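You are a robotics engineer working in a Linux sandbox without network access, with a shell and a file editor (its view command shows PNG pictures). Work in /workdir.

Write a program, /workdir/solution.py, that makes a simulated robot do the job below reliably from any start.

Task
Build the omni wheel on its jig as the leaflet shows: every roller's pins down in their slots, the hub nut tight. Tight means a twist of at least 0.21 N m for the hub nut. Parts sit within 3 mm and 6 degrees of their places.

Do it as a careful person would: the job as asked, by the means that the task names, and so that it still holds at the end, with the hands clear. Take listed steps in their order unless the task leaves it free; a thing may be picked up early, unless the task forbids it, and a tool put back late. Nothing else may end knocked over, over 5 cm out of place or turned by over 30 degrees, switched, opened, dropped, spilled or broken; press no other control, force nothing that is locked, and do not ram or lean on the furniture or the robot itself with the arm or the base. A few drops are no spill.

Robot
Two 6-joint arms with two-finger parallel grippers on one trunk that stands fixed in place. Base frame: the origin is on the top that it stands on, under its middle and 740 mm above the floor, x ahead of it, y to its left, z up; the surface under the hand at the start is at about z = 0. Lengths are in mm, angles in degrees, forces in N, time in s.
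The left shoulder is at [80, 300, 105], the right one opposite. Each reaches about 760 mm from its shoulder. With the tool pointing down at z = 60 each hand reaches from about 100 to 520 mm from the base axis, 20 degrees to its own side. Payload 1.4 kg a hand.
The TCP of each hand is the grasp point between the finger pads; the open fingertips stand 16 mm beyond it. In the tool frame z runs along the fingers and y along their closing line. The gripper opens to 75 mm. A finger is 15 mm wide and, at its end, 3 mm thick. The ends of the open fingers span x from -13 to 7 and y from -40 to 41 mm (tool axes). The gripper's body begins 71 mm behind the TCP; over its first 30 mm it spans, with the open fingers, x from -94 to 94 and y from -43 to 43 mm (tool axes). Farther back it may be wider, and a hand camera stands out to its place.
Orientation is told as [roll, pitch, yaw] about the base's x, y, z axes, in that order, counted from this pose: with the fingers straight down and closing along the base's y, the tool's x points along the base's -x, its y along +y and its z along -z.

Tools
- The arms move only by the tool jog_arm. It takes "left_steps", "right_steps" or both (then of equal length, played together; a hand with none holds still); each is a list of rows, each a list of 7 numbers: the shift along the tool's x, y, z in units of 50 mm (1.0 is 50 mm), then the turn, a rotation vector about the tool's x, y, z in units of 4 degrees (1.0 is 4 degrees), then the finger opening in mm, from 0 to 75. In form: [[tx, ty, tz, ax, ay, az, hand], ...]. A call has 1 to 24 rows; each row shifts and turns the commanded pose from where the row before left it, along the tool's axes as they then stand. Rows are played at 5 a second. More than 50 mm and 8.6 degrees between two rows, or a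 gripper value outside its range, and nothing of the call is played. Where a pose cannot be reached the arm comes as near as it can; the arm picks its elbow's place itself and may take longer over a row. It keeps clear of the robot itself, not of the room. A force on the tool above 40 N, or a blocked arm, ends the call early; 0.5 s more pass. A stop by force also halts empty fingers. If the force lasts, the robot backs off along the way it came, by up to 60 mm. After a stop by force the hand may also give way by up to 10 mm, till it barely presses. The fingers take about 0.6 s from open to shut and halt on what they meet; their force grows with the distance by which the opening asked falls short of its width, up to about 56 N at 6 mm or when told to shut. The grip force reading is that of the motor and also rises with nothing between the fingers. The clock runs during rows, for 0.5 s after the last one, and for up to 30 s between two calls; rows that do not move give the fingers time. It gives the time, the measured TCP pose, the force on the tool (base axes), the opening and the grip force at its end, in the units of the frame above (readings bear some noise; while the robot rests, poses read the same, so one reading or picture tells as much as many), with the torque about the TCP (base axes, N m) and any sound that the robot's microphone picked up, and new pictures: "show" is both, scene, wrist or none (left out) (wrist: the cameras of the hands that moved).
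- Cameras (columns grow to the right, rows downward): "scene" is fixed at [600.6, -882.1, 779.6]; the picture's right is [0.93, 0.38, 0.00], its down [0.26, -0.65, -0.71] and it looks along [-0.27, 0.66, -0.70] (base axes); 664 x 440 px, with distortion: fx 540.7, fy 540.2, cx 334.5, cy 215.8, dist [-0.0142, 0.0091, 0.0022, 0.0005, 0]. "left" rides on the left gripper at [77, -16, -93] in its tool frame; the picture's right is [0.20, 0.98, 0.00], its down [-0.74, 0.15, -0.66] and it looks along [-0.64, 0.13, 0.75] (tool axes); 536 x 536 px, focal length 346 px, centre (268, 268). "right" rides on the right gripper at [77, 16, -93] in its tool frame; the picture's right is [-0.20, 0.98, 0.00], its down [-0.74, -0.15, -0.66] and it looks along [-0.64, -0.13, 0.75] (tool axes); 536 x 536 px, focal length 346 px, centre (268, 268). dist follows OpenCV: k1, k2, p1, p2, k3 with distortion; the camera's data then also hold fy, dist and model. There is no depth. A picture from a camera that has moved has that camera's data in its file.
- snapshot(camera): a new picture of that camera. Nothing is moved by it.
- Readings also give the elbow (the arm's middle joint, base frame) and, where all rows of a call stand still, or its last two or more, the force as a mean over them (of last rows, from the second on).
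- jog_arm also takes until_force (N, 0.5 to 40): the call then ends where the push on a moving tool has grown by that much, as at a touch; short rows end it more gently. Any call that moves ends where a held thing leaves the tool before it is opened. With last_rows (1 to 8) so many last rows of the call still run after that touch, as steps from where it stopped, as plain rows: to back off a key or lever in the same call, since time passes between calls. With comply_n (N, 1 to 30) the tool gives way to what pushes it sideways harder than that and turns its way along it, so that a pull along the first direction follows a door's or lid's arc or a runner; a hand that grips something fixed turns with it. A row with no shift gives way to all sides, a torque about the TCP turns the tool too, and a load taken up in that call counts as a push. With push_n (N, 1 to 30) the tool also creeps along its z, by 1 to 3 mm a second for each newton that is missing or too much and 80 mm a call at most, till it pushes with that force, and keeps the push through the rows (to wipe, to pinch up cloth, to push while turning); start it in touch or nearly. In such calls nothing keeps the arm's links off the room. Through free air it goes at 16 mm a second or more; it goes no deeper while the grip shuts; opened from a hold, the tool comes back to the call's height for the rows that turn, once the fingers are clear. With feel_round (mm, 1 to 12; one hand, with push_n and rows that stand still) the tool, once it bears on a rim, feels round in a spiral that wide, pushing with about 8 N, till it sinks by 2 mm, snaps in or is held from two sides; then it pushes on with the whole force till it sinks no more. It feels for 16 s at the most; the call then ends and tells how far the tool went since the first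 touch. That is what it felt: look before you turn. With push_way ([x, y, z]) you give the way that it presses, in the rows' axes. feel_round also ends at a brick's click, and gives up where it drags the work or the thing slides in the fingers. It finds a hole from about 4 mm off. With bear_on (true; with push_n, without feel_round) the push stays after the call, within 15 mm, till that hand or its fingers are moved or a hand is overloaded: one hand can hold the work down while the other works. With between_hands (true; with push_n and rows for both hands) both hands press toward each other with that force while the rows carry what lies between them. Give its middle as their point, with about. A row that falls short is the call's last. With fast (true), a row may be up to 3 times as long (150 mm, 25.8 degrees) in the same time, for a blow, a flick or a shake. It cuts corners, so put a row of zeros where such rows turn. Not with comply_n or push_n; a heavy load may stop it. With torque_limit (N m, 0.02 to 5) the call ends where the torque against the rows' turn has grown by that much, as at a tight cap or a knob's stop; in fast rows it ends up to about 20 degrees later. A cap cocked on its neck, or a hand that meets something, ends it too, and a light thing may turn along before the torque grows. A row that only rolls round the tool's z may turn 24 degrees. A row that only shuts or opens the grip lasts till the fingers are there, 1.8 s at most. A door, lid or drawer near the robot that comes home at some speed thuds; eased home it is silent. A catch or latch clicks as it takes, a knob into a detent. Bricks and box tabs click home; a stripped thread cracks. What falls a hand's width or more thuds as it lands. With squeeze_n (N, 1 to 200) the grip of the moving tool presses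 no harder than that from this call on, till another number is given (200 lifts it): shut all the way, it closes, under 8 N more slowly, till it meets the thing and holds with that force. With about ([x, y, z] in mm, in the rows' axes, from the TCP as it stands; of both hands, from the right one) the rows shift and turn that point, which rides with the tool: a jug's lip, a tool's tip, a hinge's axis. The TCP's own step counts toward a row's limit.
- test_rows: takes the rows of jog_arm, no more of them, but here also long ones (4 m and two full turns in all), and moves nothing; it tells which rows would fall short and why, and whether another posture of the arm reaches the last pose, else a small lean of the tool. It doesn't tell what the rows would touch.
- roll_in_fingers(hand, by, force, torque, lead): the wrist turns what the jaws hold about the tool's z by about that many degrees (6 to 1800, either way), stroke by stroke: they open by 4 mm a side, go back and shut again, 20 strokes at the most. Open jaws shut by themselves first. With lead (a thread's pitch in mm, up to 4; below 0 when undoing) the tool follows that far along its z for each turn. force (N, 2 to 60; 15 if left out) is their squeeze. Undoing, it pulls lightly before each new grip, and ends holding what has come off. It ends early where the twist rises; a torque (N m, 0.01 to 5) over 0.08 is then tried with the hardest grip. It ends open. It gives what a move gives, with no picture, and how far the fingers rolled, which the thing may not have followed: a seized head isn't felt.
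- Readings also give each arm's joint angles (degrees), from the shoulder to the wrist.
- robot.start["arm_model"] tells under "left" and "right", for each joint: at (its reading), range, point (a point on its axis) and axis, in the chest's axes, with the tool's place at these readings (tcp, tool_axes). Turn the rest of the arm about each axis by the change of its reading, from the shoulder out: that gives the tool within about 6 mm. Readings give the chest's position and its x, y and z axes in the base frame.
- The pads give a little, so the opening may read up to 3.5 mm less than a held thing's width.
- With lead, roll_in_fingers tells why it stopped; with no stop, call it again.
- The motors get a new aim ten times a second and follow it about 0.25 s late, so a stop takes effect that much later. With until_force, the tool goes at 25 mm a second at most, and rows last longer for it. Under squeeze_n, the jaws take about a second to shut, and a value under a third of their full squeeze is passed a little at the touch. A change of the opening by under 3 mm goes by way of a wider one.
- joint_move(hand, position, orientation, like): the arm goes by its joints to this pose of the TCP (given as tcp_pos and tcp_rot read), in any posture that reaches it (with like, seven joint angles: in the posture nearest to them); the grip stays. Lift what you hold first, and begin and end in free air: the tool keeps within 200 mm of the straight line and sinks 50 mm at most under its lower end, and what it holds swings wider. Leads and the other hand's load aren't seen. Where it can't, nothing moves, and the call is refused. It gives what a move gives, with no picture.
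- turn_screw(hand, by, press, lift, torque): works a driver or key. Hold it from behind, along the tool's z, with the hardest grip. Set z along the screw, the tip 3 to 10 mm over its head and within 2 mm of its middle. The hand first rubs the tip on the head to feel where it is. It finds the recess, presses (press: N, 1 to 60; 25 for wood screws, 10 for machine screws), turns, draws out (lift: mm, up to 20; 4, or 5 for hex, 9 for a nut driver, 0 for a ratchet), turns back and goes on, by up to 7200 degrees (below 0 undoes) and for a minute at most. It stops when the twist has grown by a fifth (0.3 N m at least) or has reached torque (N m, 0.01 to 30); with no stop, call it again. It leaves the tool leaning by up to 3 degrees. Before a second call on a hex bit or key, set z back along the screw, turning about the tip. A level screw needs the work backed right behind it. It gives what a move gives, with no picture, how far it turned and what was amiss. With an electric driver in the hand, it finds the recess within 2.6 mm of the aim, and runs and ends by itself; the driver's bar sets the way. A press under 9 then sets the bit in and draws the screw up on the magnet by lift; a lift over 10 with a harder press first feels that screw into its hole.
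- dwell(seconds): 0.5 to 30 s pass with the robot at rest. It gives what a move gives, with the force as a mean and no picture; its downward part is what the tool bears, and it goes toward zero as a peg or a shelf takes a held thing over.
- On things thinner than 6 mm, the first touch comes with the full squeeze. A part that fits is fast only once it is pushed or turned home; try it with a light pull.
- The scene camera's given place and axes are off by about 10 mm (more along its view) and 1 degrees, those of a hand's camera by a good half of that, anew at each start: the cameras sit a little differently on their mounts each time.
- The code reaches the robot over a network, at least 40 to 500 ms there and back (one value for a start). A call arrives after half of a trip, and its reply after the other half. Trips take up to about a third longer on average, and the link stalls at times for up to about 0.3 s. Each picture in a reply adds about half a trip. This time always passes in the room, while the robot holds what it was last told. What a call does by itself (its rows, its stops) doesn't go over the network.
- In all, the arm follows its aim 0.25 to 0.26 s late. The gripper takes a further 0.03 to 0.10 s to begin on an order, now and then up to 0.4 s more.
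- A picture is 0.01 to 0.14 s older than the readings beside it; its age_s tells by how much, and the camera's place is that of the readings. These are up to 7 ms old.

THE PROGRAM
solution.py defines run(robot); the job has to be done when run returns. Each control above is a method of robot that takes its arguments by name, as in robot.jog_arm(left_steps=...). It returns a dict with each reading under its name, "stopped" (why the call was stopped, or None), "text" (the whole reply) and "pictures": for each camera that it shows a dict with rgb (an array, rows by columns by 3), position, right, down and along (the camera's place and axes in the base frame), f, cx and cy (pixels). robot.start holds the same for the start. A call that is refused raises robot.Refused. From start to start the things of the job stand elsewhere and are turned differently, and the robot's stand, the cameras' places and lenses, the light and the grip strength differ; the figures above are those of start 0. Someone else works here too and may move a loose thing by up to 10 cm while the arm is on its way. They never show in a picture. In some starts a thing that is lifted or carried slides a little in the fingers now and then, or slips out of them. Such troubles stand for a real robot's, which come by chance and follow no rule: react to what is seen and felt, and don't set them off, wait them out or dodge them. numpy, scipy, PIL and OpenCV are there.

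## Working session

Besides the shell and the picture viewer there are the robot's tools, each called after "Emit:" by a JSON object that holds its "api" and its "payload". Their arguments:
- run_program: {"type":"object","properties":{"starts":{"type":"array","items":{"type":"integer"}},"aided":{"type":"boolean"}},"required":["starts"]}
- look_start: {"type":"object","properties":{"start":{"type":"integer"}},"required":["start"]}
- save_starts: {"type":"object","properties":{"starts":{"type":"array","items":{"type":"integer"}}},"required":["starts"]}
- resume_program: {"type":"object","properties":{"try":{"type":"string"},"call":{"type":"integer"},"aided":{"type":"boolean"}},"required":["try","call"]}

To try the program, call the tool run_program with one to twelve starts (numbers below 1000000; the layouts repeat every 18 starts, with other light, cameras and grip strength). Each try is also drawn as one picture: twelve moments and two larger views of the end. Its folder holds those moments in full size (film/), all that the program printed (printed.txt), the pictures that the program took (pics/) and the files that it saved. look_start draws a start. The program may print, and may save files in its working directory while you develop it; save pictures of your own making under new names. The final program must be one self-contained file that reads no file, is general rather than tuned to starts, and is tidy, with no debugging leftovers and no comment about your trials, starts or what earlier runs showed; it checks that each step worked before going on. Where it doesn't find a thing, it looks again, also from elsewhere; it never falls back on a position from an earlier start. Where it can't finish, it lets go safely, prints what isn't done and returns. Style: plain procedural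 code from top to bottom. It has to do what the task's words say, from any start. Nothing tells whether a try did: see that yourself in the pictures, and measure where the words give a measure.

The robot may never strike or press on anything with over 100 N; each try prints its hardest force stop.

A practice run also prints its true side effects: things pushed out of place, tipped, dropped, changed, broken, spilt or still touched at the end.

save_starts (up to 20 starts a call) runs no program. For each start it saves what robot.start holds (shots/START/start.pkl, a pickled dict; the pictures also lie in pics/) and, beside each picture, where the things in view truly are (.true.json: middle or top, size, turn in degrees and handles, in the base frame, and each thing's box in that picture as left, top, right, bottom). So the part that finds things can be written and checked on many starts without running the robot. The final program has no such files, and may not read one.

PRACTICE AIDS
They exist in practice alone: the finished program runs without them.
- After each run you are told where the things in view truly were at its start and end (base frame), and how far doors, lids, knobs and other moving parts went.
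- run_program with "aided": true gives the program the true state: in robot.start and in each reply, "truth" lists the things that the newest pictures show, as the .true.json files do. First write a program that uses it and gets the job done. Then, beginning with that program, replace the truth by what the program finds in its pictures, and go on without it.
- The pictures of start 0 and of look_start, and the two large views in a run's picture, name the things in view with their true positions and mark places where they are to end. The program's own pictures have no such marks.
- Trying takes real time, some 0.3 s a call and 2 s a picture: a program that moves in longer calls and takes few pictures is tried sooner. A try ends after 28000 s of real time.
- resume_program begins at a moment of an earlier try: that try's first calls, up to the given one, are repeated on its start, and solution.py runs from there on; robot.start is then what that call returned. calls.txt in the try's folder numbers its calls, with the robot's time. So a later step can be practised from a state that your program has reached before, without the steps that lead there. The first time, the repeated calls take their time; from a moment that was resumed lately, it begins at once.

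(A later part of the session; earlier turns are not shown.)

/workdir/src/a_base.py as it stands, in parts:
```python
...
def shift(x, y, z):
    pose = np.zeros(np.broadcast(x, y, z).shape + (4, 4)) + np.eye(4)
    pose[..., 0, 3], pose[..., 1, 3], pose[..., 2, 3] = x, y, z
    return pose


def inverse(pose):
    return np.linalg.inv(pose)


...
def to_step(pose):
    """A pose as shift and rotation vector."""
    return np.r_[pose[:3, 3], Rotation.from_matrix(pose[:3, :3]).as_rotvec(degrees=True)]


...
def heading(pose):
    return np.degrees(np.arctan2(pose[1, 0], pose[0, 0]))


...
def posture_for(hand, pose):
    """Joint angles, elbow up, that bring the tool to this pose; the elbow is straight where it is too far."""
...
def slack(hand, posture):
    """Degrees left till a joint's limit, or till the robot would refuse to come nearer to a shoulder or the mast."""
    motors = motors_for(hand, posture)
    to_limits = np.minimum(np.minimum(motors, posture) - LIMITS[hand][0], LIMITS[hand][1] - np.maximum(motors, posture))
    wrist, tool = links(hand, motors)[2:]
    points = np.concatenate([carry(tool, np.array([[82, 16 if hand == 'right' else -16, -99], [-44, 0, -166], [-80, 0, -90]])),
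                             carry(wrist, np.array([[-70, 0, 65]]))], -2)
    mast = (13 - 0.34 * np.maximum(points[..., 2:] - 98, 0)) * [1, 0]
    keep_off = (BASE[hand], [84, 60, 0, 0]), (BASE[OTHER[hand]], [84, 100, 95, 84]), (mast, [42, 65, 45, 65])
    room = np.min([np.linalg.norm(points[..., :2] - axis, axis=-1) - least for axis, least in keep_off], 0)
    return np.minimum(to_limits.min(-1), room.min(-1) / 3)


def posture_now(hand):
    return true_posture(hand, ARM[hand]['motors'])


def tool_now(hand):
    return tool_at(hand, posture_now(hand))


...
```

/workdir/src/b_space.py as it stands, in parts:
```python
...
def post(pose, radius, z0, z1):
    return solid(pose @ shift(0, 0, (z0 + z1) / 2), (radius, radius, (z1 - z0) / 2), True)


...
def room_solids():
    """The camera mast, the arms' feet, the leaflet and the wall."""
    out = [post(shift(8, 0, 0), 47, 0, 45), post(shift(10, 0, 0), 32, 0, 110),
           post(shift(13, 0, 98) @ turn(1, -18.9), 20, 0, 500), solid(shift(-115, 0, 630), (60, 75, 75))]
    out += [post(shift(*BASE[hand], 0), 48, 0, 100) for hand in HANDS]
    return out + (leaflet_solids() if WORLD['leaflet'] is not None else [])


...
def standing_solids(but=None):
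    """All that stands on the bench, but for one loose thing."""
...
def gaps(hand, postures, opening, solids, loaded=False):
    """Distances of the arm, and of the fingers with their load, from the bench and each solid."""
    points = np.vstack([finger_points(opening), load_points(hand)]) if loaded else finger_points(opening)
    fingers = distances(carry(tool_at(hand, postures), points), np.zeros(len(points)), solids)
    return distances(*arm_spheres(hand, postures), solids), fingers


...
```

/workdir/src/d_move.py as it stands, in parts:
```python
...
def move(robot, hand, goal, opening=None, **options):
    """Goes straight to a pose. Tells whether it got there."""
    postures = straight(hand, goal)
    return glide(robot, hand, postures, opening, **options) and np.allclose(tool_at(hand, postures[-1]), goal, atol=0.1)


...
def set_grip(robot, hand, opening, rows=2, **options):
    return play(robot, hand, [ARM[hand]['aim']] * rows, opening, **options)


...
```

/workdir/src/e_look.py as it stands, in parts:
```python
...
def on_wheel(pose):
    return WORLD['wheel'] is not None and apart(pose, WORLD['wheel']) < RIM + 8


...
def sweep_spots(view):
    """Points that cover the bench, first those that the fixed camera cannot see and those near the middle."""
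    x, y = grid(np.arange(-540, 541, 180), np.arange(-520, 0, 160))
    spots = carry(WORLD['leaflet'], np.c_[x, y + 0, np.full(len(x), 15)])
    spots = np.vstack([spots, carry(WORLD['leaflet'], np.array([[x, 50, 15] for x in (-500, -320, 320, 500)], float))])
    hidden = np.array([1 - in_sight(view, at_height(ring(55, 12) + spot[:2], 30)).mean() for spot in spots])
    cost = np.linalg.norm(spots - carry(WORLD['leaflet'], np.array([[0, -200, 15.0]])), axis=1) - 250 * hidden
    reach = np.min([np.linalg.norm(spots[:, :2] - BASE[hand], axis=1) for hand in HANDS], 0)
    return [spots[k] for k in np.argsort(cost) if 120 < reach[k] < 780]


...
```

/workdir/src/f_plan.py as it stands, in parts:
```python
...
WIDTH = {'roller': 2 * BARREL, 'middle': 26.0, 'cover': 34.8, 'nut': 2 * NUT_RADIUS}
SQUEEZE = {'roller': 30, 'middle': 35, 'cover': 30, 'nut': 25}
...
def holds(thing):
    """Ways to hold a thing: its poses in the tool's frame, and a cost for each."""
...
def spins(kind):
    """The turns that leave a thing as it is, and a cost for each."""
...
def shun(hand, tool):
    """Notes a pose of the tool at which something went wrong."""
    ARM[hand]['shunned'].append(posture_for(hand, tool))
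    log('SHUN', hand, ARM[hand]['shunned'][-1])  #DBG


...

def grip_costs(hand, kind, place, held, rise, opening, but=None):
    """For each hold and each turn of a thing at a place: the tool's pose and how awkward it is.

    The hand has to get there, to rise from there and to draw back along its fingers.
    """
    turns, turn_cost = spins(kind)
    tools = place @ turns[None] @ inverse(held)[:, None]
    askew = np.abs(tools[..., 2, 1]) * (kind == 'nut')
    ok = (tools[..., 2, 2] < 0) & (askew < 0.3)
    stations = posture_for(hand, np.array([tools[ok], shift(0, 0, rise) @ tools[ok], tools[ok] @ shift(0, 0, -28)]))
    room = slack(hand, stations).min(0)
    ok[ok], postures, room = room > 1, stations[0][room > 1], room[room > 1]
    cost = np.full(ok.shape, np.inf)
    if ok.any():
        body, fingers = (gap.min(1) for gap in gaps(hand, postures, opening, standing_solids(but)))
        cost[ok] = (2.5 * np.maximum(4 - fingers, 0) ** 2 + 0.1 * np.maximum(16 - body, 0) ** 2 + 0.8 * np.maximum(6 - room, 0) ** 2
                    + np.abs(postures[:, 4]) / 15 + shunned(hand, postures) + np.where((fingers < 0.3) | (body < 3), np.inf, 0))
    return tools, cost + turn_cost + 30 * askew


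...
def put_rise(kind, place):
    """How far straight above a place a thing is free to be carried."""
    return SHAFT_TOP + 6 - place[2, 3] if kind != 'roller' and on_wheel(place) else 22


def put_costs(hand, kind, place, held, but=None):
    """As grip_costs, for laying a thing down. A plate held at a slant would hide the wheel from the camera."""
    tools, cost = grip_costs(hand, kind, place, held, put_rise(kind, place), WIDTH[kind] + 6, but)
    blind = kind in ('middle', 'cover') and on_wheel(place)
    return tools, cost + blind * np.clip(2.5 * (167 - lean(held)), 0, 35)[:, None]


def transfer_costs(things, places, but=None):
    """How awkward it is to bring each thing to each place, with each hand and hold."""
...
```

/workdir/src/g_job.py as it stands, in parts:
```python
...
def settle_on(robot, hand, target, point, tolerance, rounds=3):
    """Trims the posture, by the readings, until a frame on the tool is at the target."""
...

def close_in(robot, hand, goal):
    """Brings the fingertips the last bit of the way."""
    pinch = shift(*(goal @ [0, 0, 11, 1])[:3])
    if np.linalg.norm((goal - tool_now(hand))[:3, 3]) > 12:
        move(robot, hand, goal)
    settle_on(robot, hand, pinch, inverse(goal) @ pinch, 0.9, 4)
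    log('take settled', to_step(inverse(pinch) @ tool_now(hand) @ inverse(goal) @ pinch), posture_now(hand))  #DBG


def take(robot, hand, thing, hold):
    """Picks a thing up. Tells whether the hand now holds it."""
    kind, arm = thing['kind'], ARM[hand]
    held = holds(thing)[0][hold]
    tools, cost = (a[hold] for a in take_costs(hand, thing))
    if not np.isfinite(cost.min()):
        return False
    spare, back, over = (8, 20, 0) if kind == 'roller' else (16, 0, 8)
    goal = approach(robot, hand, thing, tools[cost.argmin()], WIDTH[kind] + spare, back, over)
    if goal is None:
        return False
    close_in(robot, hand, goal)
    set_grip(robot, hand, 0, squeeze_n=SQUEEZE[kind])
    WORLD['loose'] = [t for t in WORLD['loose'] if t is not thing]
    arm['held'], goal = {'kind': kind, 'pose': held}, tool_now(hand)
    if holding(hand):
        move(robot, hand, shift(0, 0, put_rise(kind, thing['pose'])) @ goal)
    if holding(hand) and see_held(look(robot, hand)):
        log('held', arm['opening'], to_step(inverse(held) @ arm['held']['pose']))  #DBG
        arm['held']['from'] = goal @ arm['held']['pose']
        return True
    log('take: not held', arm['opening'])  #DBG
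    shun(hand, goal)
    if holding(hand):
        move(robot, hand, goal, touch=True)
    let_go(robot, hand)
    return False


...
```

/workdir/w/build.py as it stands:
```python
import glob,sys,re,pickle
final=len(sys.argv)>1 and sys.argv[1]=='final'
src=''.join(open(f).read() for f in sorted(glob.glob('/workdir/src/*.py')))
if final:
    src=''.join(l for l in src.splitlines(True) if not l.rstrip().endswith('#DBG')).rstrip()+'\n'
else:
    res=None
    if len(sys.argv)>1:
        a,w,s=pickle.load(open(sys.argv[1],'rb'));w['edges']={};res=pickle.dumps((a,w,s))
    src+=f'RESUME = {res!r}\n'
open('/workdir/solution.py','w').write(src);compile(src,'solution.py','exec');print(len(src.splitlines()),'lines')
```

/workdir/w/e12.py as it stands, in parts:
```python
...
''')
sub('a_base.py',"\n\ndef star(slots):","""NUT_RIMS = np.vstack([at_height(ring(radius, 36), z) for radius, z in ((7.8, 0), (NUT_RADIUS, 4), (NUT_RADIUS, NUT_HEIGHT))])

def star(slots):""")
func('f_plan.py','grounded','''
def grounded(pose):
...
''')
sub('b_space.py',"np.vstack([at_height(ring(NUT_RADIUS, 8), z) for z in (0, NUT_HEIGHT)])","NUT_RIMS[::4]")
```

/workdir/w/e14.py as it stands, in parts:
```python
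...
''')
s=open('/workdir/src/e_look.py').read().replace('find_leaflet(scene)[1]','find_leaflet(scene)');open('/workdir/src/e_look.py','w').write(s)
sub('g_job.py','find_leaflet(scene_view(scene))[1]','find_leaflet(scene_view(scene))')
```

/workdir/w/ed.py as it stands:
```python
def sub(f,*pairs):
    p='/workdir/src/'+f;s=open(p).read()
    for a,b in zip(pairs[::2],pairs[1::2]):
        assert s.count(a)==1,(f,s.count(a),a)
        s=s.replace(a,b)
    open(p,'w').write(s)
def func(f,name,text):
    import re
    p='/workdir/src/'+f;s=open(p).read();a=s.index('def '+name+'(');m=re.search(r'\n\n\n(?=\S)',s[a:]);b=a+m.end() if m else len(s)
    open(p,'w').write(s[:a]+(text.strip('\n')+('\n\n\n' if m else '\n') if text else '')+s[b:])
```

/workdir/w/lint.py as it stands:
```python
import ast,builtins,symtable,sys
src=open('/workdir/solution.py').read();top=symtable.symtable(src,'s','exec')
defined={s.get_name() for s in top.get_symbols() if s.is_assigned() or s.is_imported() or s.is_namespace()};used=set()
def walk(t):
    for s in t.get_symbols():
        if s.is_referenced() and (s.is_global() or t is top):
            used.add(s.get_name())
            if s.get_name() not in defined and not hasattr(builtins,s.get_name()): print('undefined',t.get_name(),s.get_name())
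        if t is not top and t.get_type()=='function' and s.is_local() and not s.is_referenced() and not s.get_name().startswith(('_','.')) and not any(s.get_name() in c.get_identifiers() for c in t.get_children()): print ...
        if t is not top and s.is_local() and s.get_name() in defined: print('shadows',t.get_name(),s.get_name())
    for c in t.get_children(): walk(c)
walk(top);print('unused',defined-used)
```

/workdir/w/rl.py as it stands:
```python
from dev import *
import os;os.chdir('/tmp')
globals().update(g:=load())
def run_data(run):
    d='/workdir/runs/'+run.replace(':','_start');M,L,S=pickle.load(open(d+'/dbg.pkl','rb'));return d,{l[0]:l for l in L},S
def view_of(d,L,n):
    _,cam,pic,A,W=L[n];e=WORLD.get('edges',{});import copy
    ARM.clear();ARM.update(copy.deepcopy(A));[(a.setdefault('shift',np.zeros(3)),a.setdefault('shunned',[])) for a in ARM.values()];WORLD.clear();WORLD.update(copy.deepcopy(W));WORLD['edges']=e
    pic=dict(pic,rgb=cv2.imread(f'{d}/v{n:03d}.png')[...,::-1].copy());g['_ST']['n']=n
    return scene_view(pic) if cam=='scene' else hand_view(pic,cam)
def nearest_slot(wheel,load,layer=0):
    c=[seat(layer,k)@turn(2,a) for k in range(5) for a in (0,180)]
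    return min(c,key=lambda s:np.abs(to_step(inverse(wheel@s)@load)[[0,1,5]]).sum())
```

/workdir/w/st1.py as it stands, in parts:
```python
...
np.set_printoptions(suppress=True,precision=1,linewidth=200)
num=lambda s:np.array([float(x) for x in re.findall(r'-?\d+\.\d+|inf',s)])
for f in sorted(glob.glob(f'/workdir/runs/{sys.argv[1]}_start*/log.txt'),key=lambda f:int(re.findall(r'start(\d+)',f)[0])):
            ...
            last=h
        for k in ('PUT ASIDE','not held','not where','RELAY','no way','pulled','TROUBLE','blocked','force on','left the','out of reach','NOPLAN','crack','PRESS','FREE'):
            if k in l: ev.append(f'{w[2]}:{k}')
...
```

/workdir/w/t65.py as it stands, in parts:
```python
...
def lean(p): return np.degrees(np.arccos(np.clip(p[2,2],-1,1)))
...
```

```bash
cd /workdir/w; python3 - <<'E'
from ed import *
sub('b_space.py',"""    out += [post(shift(*BASE[hand], 0), 48, 0, 100) for hand in HANDS]
""","""    out += [post(shift(*BASE[hand], 0), 48, 0, 100) for hand in HANDS]
""")
E
cat > t82.py <<'E'
from rl import *
d,L,S=run_data('035:108')
for n in (61,63,64,73,75,76):
    v=view_of(d,L,n);h='right'
    print(n,v['hand'],WORLD['wheel'][:3,3],heading(WORLD['wheel']),WORLD['seated'],[(t['kind'],t['pose'][:3,3].round(),t['sure']) for t in WORLD['loose'] if on_wheel(t['pose'])])
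    held=ARM[h]['held']
    if held is None: continue
    print(to_step(held['pose']@DOWN))
    place=WORLD['wheel']@PLACES['middle'];turns,_=spins('middle')
    tools=place@turns@inverse(held['pose'])
    st=posture_for(h,np.array([tools,shift(0,0,put_rise('middle',place))@tools,tools@shift(0,0,-28)]))
    print(slack(h,st));print(st[1])
    b,f=gaps(h,st[0],32,standing_solids());print(b.min(1),f.min(1),put_costs(h,'middle',place,held['pose'][None])[1])
E
python3 t82.py
```

```text
61 right [ 416.9 -149.1    0.0] 25.459705978722635 [(0, 0), (0, 1), (0, 2), (0, 3), (0, 4)] []
63 right [ 416.9 -149.1    0.0] 25.459705978722635 [(0, 0), (0, 1), (0, 2), (0, 3), (0, 4)] []
[  6.8   0.0  40.3  -3.1   9.7 -35.9]
[[ 20.3  13.3 -27.8 -23.5  14.0]
 [  3.4  -3.6 -27.8 -23.5  -2.9]
 [ 14.4   6.9 -28.2 -24.0   7.6]]
[[  23.0   28.7   58.9   82.5   -0.4   -2.4]
 [  24.9   28.4   59.0   89.5   -9.5  -72.3]
 [  24.1   28.0   59.8  100.5   -5.7 -145.8]
 [  21.6   28.0   59.8   99.9    6.4  140.5]
 [  21.0   28.4   59.0   88.7    9.2   67.2]]
[60.0 60.0 60.0 60.0 60.0] [10.0 10.0 10.0 10.0 10.0] [[5.4 inf inf inf inf]]
64 right [ 416.9 -149.1    0.0] 25.459705978722635 [(0, 0), (0, 1), (0, 2), (0, 3), (0, 4)] []
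[  6.7   0.0  41.2  -2.3   8.3 -35.8]
[[ 17.7  12.0 -27.1 -22.9  13.7]
 [  0.3  -5.1 -27.1 -22.9  -3.3]
 [ 11.6   5.5 -27.4 -23.3   7.3]]
[[  22.9   31.0   55.1   85.4   -0.8   -2.7]
 [  25.6   29.6   57.1   91.0   -8.2  -71.8]
 [  24.7   26.6   61.8   98.8   -4.6 -145.1]
 [  21.2   26.1   62.4   97.7    5.8  139.9]
 [  20.2   28.8   58.4   89.1    7.6   66.4]]
[60.0 60.0 60.0 60.0 60.0] [9.8 9.8 9.8 9.8 9.8] [[inf inf inf inf inf]]
73 right [ 417.0 -148.8    0.0] 25.52471121735474 [(0, 0), (0, 1), (0, 2), (0, 3), (0, 4)] []
75 right [ 417.0 -148.8    0.0] 25.52471121735474 [(0, 0), (0, 1), (0, 2), (0, 3), (0, 4)] []
[  6.8   0.0  40.3  -3.1   9.7 -35.9]
[[ 20.3  13.2 -27.8 -23.5  14.0]
 [  3.4  -3.6 -27.8 -23.5  -2.9]
 [ 14.4   6.8 -28.2 -23.9   7.6]]
[[  23.0   28.7   58.7   82.5   -0.4   -2.4]
 [  25.0   28.5   58.9   89.6   -9.5  -72.3]
 [  24.1   28.0   59.7  100.5   -5.7 -145.8]
 [  21.6   28.1   59.6  100.0    6.4  140.5]
 [  21.0   28.5   58.9   88.7    9.2   67.2]]
[60.0 60.0 60.0 60.0 60.0] [10.0 10.0 10.0 10.0 10.0] [[5.5 inf inf inf inf]]
76 right [ 417.0 -148.8    0.0] 25.52471121735474 [(0, 0), (0, 1), (0, 2), (0, 3), (0, 4)] []
[  6.8  -0.4  40.4  -1.5   8.4 -36.1]
[[ 17.5  10.9 -26.4 -23.5  14.9]
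 [  0.1  -6.4 -26.4 -23.5  -1.9]
 [ 11.5   4.3 -26.7 -23.9   8.6]]
[[  22.5   31.3   54.8   85.6   -1.6   -2.7]
 [  25.6   30.7   55.6   92.2   -8.3  -71.6]
 [  25.2   27.0   61.4   99.1   -3.9 -144.4]
 [  21.5   25.3   63.8   96.6    6.2  140.5]
 [  20.0   27.9   60.0   87.8    7.2   66.4]]
[60.0 60.0 60.0 60.0 60.0] [9.7 9.7 9.7 9.7 9.7] [[inf inf inf inf inf]]
```

```bash
cd /workdir/w; grep -l "PUT ASIDE True" ../runs/0{19,20,22,24,35}_start*/log.txt | while read f; do echo $f; grep -B4 "PUT ASIDE True" $f | cut -c1-150 | grep -v "^--" | awk '{print "    ",$0}' | head -12; done 2>/dev/null | head -90; sed -n 162,185p ../runs/035_start108/log.txt | cut -c1-170
```

```text
../runs/019_start54/log.txt
      292.2 c178 p75 held 24.10 [ 0.3  0.4 -0.5 -0.0 -1.5 -0.1]
      292.2 c178 p75 SHUN right [50.8 28.1 86.7 55.7 -0.5 -5.1]
      292.2 c178 p75 SHUN right [50.8 28.1 86.7 55.7 -0.5 -5.1]
      292.2 c178 p75 SHUN right [50.8 28.1 86.7 55.7 -0.5 -5.1]
      292.2 c178 p75 PUT ASIDE True
../runs/020_start56/log.txt
      471.4 c281 p129    miss [-1.0  4.7 13.8  0.0  0.4 -0.3] held [-1.8  0.4 11.4] wheel [383.0 178.6  -1.6   0.0   0.0  11.8] [-1.9  0.6  3.6] 20.90
      474.7 c282 p129   sink 7 1.50
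      474.7 c283 p130    miss [-1.4  4.8 13.8  0.0  0.5 -0.2] held [-1.7  0.4 11.3] wheel [383.1 178.3  -1.6  -0.0  -0.0  11.7] [-1.2  2.0  5.4] 20.90
      474.7 c283 p130 SHUN left [-15.3   7.4 110.3  61.4  -5.5 -80.6]
      474.7 c283 p130 PUT ASIDE True
../runs/022_start77/log.txt
      805.0 c452 p179 held 29.00 [ 1.5  0.0 -0.1 -1.7 -2.3 -0.0]
      805.0 c452 p179 SHUN left [-92.0 -12.1 138.2  40.9 -13.8 -42.1]
      805.0 c452 p179 SHUN left [-92.0 -12.1 138.2  40.9 -13.8 -42.1]
      805.0 c452 p179 SHUN left [-92.0 -12.1 138.2  40.9 -13.8 -42.1]
      805.0 c452 p179 PUT ASIDE True
../runs/035_start108/log.txt
      317.2 c154 p63 held 23.90 [ 0.2 -0.2 -0.8 -1.2 -1.0 -0.1]
      317.2 c154 p63 SHUN right [50.5 28.6 85.9 56.5 -1.6 -4.8]
      317.2 c154 p63 SHUN right [50.5 28.6 85.9 56.5 -1.6 -4.8]
      317.2 c154 p63 SHUN right [50.5 28.6 85.9 56.5 -1.6 -4.8]
      317.2 c154 p63 PUT ASIDE True
      370.9 c181 p75 held 24.00 [-0.2 -0.4 -0.1 -1.9 -0.6  0.1]
      370.9 c181 p75 SHUN right [-32.8  -4.2 127.0  48.7   0.4   3.4]
      370.9 c181 p75 SHUN right [-32.8  -4.2 127.0  48.7   0.4   3.4]
      370.9 c181 p75 SHUN right [-32.8  -4.2 127.0  48.7   0.4   3.4]
      370.9 c181 p75 PUT ASIDE True
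../runs/035_start93/log.txt
      377.1 c212 p85 STOP None ['left hand out of reach, approached as far as the arm can'] 24.30 [ 0.6  0.5 -0.9]
      377.1 c212 p85 SHUN left [-29.7  25.9  78.1  68.5  -0.0  -2.7]
      377.1 c212 p85 SHUN left [-74.2  47.3  54.4  69.5   0.4  -1.7]
      377.1 c212 p85 SHUN left [-74.2  47.3  54.4  69.5   0.4  -1.7]
      377.1 c212 p85 PUT ASIDE True
 385.4 c191 p79 travel right [ 14.0  11.0  87.0  74.0  -1.0 100.0] 1
 390.7 c193 p80 travel right [22.0 14.0 74.0 76.0 -0.0 -1.0] 1
 396.4 c195 p81 STRAYS middle []
 396.4 c195 p81 travel right [ 14.0  11.0  87.0  74.0  -1.0 100.0] 1
 402.0 c197 p82 SEATED [-1.1 -0.9 -1.9  0.0  3.2 -1.3] 0.96
 402.0 c197 p82 SEATED [-0.3 -0.4  2.8  0.0  0.3  1.1] 0.72
 402.0 c197 p82 SEATED [ 1.0 -0.4 -3.2  0.0 -4.0  0.6] 0.92
 402.0 c197 p82 SEATED [ 0.8 -1.5 -2.2  0.0 -2.9  0.5] 0.92
 402.0 c197 p82 SEATED [-0.6 -1.6 -1.8  0.0  1.6 -0.3] 0.94
 402.0 c197 p82 STRAYS roller []
 402.0 c197 p82 CHECKPOINT middle cpu 54
 402.0 c197 p82 travel right [-35.0   1.0 104.0  67.0  -1.0 101.0] 1
 405.8 c199 p83 PLAN middle 8.18 [ 365.6 -461.2    0.4] 0
 405.8 c199 p83 travel right [-28.0  10.0 102.0  54.0   2.0   8.0] 1
 411.6 c201 p84 take middle [ -3.8   1.5 -46.1  -0.0   0.2   0.1] at [ 363.6 -461.0    0.8] [-0.0 -0.0  1.0]
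 414.6 c203 p85 take middle [-1.5  0.9 -7.4 -0.1  0.2 -0.0] at [ 363.4 -461.2    0.9] [-0.0 -0.0  1.0]
 416.9 c204 p85 take settled [-0.1  0.6 -0.8  0.5  1.2 -0.0] [-27.8  14.9 106.2  45.4   2.3   8.2]
 420.6 c207 p86 held 24.00 [ 0.7 -0.7  0.7 -1.5 -1.0  0.0]
 420.6 c207 p86 travel right [23.0 25.0 65.0 77.0 -1.0 -2.0] 2
 425.2 c208 p86  line up 65.00 [0.0 0.0 0.0 0.0 0.0 0.0]
 425.2 c209 p87    miss [ 1.8 -2.5 65.2  0.8  0.8  0.1] held [ 8.7 -0.1 39.6] wheel [ 417.1 -148.6    0.5   -0.2   -0.9   25.2] [ 0.7 -0.2 -0.2] 24.00
 428.6 c211 p88    miss [-1.1  0.2 64.1  1.1  1.3 -0.1] held [ 8.7 -0.1 39.6] wheel [ 417.2 -148.4    0.2   -0.1   -0.7   25.4] [ 1.4 -0.3  1.1] 24.00
 432.0 c213 p89    miss [-0.1 -0.6 63.6  1.2  1.2  0.2] held [ 8.7 -0.1 39.6] wheel [ 416.7 -148.5    0.4   -0.1   -0.8   25.4] [ 0.6  0.4 -0.3] 24.00
 435.9 c214 p89   sink 51.00 1
```

```bash
cd /workdir/w; python3 - <<'E'
from ed import *
sub('b_space.py','''    """Degrees left till a joint's limit, or till the robot would refuse to come nearer to a shoulder or the mast."""''',
'''    """Degrees left till a joint's limit, or till the robot would refuse to come nearer to a shoulder, a foot or the mast."""''',
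'''    return np.minimum(to_limits.min(-1), room.min(-1) / 3)
''','''    beside_foot = np.abs(np.abs(tool[..., :3, 3] - [60, 0, 20]) - [0, 300, 0]) - [0, 65, 0]
    room = np.minimum(room.min(-1), np.linalg.norm(np.maximum(beside_foot, 0), axis=-1) - 78)
    return np.minimum(to_limits.min(-1), room / 3)
''')
func('g_job.py','close_in','''
def close_in(robot, hand, goal):
    """Brings the fingertips the last bit of the way. Tells whether they got there; if not, they draw back."""
    def distance():
        return np.linalg.norm((goal - tool_now(hand))[:3, 3])

    pinch = shift(*(goal @ [0, 0, 11, 1])[:3])
    if distance() > 12:
        move(robot, hand, goal)
    if distance() < 16:
        settle_on(robot, hand, pinch, inverse(goal) @ pinch, 0.9, 4)
    log('take settled', to_step(inverse(pinch) @ tool_now(hand) @ inverse(goal) @ pinch), posture_now(hand))  #DBG
    if distance() < 10:
        return True
    log('FELL SHORT')  #DBG
    shun(hand, goal)
    move(robot, hand, tool_now(hand) @ shift(0, 0, -28))
    return False
''')
sub('g_job.py','''    if goal is None:
        return False
    close_in(robot, hand, goal)
    set_grip(robot, hand, 0, squeeze_n=SQUEEZE[kind])''','''    if goal is None or not close_in(robot, hand, goal):
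        return False
    set_grip(robot, hand, 0, squeeze_n=SQUEEZE[kind])''',
'''    if goal is None:
        return
    if pinched:
        close_in(robot, hand, goal)
        set_grip''','''    if goal is None or (pinched and not close_in(robot, hand, goal)):
        return
    if pinched:
        set_grip''')
sub('f_plan.py','''def grip_costs(hand, kind, place, held, rise, opening, but=None):
    """For each hold and each turn of a thing at a place: the tool's pose and how awkward it is.

    The hand has to get there, to rise from there and to draw back along its fingers.
    """''','''def grip_costs(hand, kind, place, held, rise, opening, but=None, spare=0):
    """For each hold and each turn of a thing at a place: the tool's pose and how awkward it is.

    The hand has to get there, to rise from there and to draw back along its fingers, best with so many degrees to spare.
    """''','''0.8 * np.maximum(6 - room, 0) ** 2''','''0.8 * np.maximum(6 + spare - room, 0) ** 2''',
'''    """As grip_costs, for laying a thing down. A plate held at a slant would hide the wheel from the camera."""
    tools, cost = grip_costs(hand, kind, place, held, put_rise(kind, place), WIDTH[kind] + 6, but)
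''','''    """As grip_costs, for laying a thing down.

    A plate or the nut may come to sit a little tilted in the fingers. A plate held at a slant would hide the wheel from the camera.
    """
    tools, cost = grip_costs(hand, kind, place, held, put_rise(kind, place), WIDTH[kind] + 6, but, SPARE * (kind != 'roller'))
''')
E
sed -i "s/'PRESS','FREE')/'PRESS','FREE','FELL')/" st1.py
cat > t83.py <<'E'
from rl import *
import re
num=lambda s:np.array([float(x) for x in re.findall(r'-?\d+\.\d+|inf',s)])
for f in sorted(glob.glob('/workdir/runs/0[23][45]_start*/log.txt')):
    run=f.split('/')[-2]
    if not run.startswith(('024','035')): continue
    d,L,S=run_data(run.replace('_start',':'));o=[]
    for l in open(f):
        w=l.split()
        if len(w)>4 and w[3]=='PLAN' and w[4]!='roller' and 'inf' not in l and w[4] not in [x[0] for x in o]:
            n=int(w[2][1:]);kind=w[4];view_of(d,L,n)
            p=num(l[l.index('['):])[:3]
            if n+1 not in L: continue
            th=[t for t in L[n+1][4]['loose'] if t['kind']==kind]
            if not th: continue
            th=dict(th[0],failed=0);WORLD['loose']=[t for t in WORLD['loose'] if t['kind']!=kind]
            r=[]
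            for sp in (0,1.5):
                g['SPARE']=sp
                c=transfer_costs([th],[WORLD['wheel']@PLACES[kind]],th)[0,0];s,h=np.unravel_index(c.argmin(),c.shape)
                held=holds(th)[0][h];place=WORLD['wheel']@PLACES[kind];tools,pc=put_costs(HANDS[s],kind,place,held[None]);k=pc[0].argmin()
                room=slack(HANDS[s],posture_for(HANDS[s],np.array([tools[0,k],shift(0,0,put_rise(kind,place))@tools[0,k]]))).min()
                r.append(f'{c.min():.0f}{HANDS[s][0]}{180-lean(held):.0f}/{room:.1f}')
            o.append((kind,*r))
    print(run,*[' '.join(x)+' |' for x in o])
E
time python3 t83.py
```

```text
024_start100 middle 8l15/14.0 8l15/14.0 | cover 4l10/10.8 4l10/10.8 | nut 7l20/26.8 7l20/26.8 |
024_start89 middle 2l10/9.3 2l10/9.3 | cover 3l0/5.1 3l0/5.1 | nut 3l0/6.7 3l0/6.7 |
024_start90 middle 10r15/11.5 10r15/11.5 | cover 22r20/21.6 22r20/21.6 | nut 6r25/31.8 6r25/31.8 |
024_start91 middle 38r25/24.3 38r25/24.3 | cover 1r5/6.3 1r5/6.3 | nut 2r5/8.2 2r5/8.2 |
024_start92 middle 36l25/29.4 36l25/29.4 | cover 2l0/5.8 2l0/5.8 | nut 9r40/16.8 9r40/16.8 |
024_start93
024_start94 middle 2l10/6.8 2l10/6.8 | cover 4l10/10.8 4l10/10.8 | nut 6l15/19.7 6l15/19.7 |
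024_start95 middle 44r40/45.6 44r40/45.6 | cover 8r15/9.5 8r15/9.5 | nut 7r15/13.2 7r15/13.2 |
024_start96 middle 4r10/6.0 4r10/6.0 | cover 8r15/15.9 8r15/15.9 | nut 3r10/10.9 3r10/10.9 |
024_start97 middle 8l15/12.3 8l15/12.3 | cover 4l10/8.3 4l10/8.3 | nut 5l10/10.2 5l10/10.2 |
024_start98 middle 2r10/10.3 2r10/10.3 | cover 0r0/5.8 0r0/5.8 | nut 1r0/7.3 1r0/7.3 |
024_start99 middle 2r10/8.4 2r10/8.4 | cover 1r5/5.6 1r5/5.6 | nut 5r20/25.8 5r20/25.8 |
035_start101 middle 4r10/7.0 4r10/7.0 | cover 2r10/11.0 2r10/11.0 | nut 5r15/19.7 5r15/19.7 |
035_start102 middle 10r15/6.5 10r15/6.5 | cover 43r35/38.9 43r35/38.9 | nut 9r25/28.4 9r25/28.4 |
035_start103 middle 5r10/4.9 5r10/4.9 | cover 42r30/38.8 42r30/38.8 | nut 3r10/10.8 3r10/10.8 |
035_start104 middle 1r5/6.9 1r5/6.9 | cover 8r15/21.2 8r15/21.2 | nut 1r0/8.3 1r0/8.3 |
035_start105 middle 9l15/6.0 9l15/6.0 | cover 8l15/10.8 8l15/10.8 | nut 9l40/54.3 9l40/54.3 |
035_start106 middle 5r10/5.6 5r10/5.6 | cover 8r15/15.5 8r15/15.5 | nut 9r40/55.0 9r40/55.0 |
035_start107 middle 2l10/9.4 2l10/9.4 | cover 3l0/5.1 3l0/5.1 | nut 3l0/6.7 3l0/6.7 |
035_start108 middle 9r10/3.4 9r10/3.4 | cover 22r20/21.9 22r20/21.9 | nut 6r25/31.9 6r25/31.9 |
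035_start109 middle 38r25/24.2 38r25/24.2 | cover 1r5/6.3 1r5/6.3 | nut 2r5/8.2 2r5/8.2 |
035_start110 middle 36l25/29.5 36l25/29.5 | cover 0l0/5.9 0l0/5.9 | nut 9r40/16.0 9r40/16.0 |
035_start111 middle 44l40/50.1 44l40/50.1 | cover 4l10/11.1 4l10/11.1 | nut 4l0/5.9 4l0/5.9 |
035_start93 middle 44l40/50.1 44l40/50.1 | cover 2l10/9.9 2l10/9.9 | nut 4l0/5.6 4l0/5.6 |Traceback (most recent call last):
  File "<stdin>", line 2, in <module>
  File "/workdir/w/ed.py", line 4, in sub
    assert s.count(a)==1,(f,s.count(a),a)
           ^^^^^^^^^^^^^
AssertionError: ('b_space.py', 0, '    """Degrees left till a joint\'s limit, or till the robot would refuse to come nearer to a shoulder or the mast."""')

real	0m15.208s
user	0m14.727s
sys	0m0.520s
```

```bash
cd /workdir/w; python3 - <<'E'
from ed import *
sub('a_base.py','''    """Degrees left till a joint's limit, or till the robot would refuse to come nearer to a shoulder or the mast."""''',
'''    """Degrees left till a joint's limit, or till the robot would refuse to come nearer to a shoulder, a foot or the mast."""''',
'''    return np.minimum(to_limits.min(-1), room.min(-1) / 3)
''','''    beside_foot = np.abs(np.abs(tool[..., :3, 3] - [60, 0, 20]) - [0, 300, 0]) - [0, 65, 0]
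    room = np.minimum(room.min(-1), np.linalg.norm(np.maximum(beside_foot, 0), axis=-1) - 78)
    return np.minimum(to_limits.min(-1), room / 3)
''')
func('g_job.py','close_in','''
def close_in(robot, hand, goal):
    """Brings the fingertips the last bit of the way. Tells whether they got there; if not, they draw back."""
    def distance():
        return np.linalg.norm((goal - tool_now(hand))[:3, 3])

    pinch = shift(*(goal @ [0, 0, 11, 1])[:3])
    if distance() > 12:
        move(robot, hand, goal)
    if distance() < 16:
        settle_on(robot, hand, pinch, inverse(goal) @ pinch, 0.9, 4)
    log('take settled', to_step(inverse(pinch) @ tool_now(hand) @ inverse(goal) @ pinch), posture_now(hand))  #DBG
    if distance() < 10:
        return True
    log('FELL SHORT')  #DBG
    shun(hand, goal)
    move(robot, hand, tool_now(hand) @ shift(0, 0, -28))
    return False
''')
sub('g_job.py','''    if goal is None:
        return False
    close_in(robot, hand, goal)
    set_grip(robot, hand, 0, squeeze_n=SQUEEZE[kind])''','''    if goal is None or not close_in(robot, hand, goal):
        return False
    set_grip(robot, hand, 0, squeeze_n=SQUEEZE[kind])''',
'''    if goal is None:
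        return
    if pinched:
        close_in(robot, hand, goal)
        set_grip''','''    if goal is None or (pinched and not close_in(robot, hand, goal)):
        return
    if pinched:
        set_grip''')
sub('f_plan.py','''def grip_costs(hand, kind, place, held, rise, opening, but=None):
    """For each hold and each turn of a thing at a place: the tool's pose and how awkward it is.

    The hand has to get there, to rise from there and to draw back along its fingers.
    """''','''def grip_costs(hand, kind, place, held, rise, opening, but=None, spare=6):
    """For each hold and each turn of a thing at a place: the tool's pose and how awkward it is.

    The hand has to get there, to rise from there and to draw back along its fingers, best with so many degrees to spare.
    """''','''0.8 * np.maximum(6 - room, 0) ** 2''','''0.8 * np.maximum(spare - room, 0) ** 2''',
'''    """As grip_costs, for laying a thing down. A plate held at a slant would hide the wheel from the camera."""
    tools, cost = grip_costs(hand, kind, place, held, put_rise(kind, place), WIDTH[kind] + 6, but)
''','''    """As grip_costs, for laying a thing down.

    A plate or the nut may come to sit a little tilted in the fingers. A plate held at a slant would hide the wheel from the camera.
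    """
    tools, cost = grip_costs(hand, kind, place, held, put_rise(kind, place), WIDTH[kind] + 6, but, 6 if kind == 'roller' else 6+SPARE)
''')
E
time python3 t83.py
```

```text
024_start100 middle 8l15/14.0 8l15/14.0 | cover 4l10/10.8 4l10/10.8 | nut 7l20/26.8 7l20/26.8 |
024_start89 middle 2l10/9.3 2l10/9.3 | cover 3l0/5.1 4l10/11.2 | nut 3l0/6.7 5l10/14.3 |
024_start90 middle 10r15/11.5 10r15/11.5 | cover 22r20/21.6 22r20/21.6 | nut 6r25/31.8 6r25/31.8 |
024_start91 middle 38r25/24.3 38r25/24.3 | cover 1r5/6.3 2r5/6.5 | nut 2r5/8.2 2r5/8.2 |
024_start92 middle 36l25/29.4 36l25/29.4 | cover 2l0/5.8 4l5/6.7 | nut 9r40/16.8 9r40/16.8 |
024_start93
024_start94 middle 2l10/6.8 2l10/7.1 | cover 4l10/10.8 4l10/10.8 | nut 6l15/19.7 6l15/19.7 |
024_start95 middle 44r40/45.6 44r40/45.6 | cover 8r15/9.5 8r15/9.5 | nut 7r15/13.2 7r15/13.2 |
024_start96 middle 4r10/6.0 6r10/6.0 | cover 8r15/15.9 8r15/15.9 | nut 3r10/10.9 3r10/10.9 |
024_start97 middle 8l15/12.3 8l15/12.3 | cover 4l10/8.3 4l10/8.3 | nut 5l10/10.2 5l10/10.2 |
024_start98 middle 2r10/10.3 2r10/10.3 | cover 0r0/5.8 2r0/5.8 | nut 1r0/7.3 2r0/7.4 |
024_start99 middle 2r10/8.4 2r10/8.4 | cover 1r5/5.6 2r10/11.8 | nut 5r20/25.8 5r20/25.8 |
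035_start101 middle 4r10/7.0 5r10/7.0 | cover 2r10/11.0 2r10/11.0 | nut 5r15/19.7 5r15/19.7 |
035_start102 middle 10r15/6.5 10r15/7.4 | cover 43r35/38.9 43r35/38.9 | nut 9r25/28.4 9r25/28.4 |
035_start103 middle 5r10/4.9 9r10/4.9 | cover 42r30/38.8 42r30/38.8 | nut 3r10/10.8 3r10/10.8 |
035_start104 middle 1r5/6.9 1r5/7.0 | cover 8r15/21.2 8r15/21.2 | nut 1r0/8.3 1r0/8.7 |
035_start105 middle 9l15/6.0 10l15/6.0 | cover 8l15/10.8 8l15/10.8 | nut 9l40/54.3 9l40/54.3 |
035_start106 middle 5r10/5.6 7r10/5.6 | cover 8r15/15.5 8r15/15.5 | nut 9r40/55.0 9r40/55.0 |
035_start107 middle 2l10/9.4 2l10/9.4 | cover 3l0/5.1 4l10/11.4 | nut 3l0/6.7 5l10/14.3 |
035_start108 middle 9r10/3.4 10r15/11.7 | cover 22r20/21.9 22r20/21.9 | nut 6r25/31.9 6r25/31.9 |
035_start109 middle 38r25/24.2 38r25/24.2 | cover 1r5/6.3 2r5/6.5 | nut 2r5/8.2 2r5/8.2 |
035_start110 middle 36l25/29.5 36l25/29.5 | cover 0l0/5.9 1l5/7.2 | nut 9r40/16.0 9r40/16.0 |
035_start111 middle 44l40/50.1 44l40/50.1 | cover 4l10/11.1 4l10/11.1 | nut 4l0/5.9 5l10/12.9 |
035_start93 middle 44l40/50.1 44l40/50.1 | cover 2l10/9.9 2l10/9.9 | nut 4l0/5.6 5l10/11.6 |
real	0m15.010s
user	0m14.683s
sys	0m0.429s
```

```bash
cd /workdir/w; python3 - <<'E'
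from ed import *
sub('f_plan.py',"6 if kind == 'roller' else 6+SPARE","6 if kind == 'roller' else 7.5")
sub('e_look.py',"np.c_[x, y + 0, np.full(len(x), 15)]","np.c_[x, y, np.full(len(x), 15)]")
E
cd ..; python3 w/build.py final; python3 w/lint.py; grep -n -i -E "DBG|log\(|sketch|checkpoint|pickle|open\(|trial run|start [0-9]" solution.py; awk 'length>140' solution.py | wc -l; cp -r src w/src_bak_1730
```

```text
2146 lines
shadows shift z
shadows level z
shadows ring radius
shadows at_height z
unused local star one
shadows post radius
shadows seat z
shadows arm_solids radius
shadows arm_spheres z
shadows finger_points z
shadows load_points z
unused local find_way shoulder
unused local find_way elbow
unused local find_way wrist
unused local find_way roll
shadows ray_to z
shadows scene_view radius
shadows scene_view z
unused local slide dx
unused local slide dy
shadows shape_edges z
shadows outline radius
shadows outline z
shadows outline radius
unused local outline width
unused local find_eye opening
shadows match z
shadows find_on_top z
shadows on_bench z
shadows patches z
shadows find_blobs z
shadows find_leaflet z
shadows rate_shape z
unused local or_propped view
unused local sweep_spots view
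unused local sweep_spots reach
unused local misses face
shadows genexpr z
unused local list_strays kind
unused local check_rollers layer
unused local transfer_costs but
unused local transfer_costs kind
shadows bare_spots radius
unused local plan_strokes easy
unused local right_nut way
unused {'run'}
3
```

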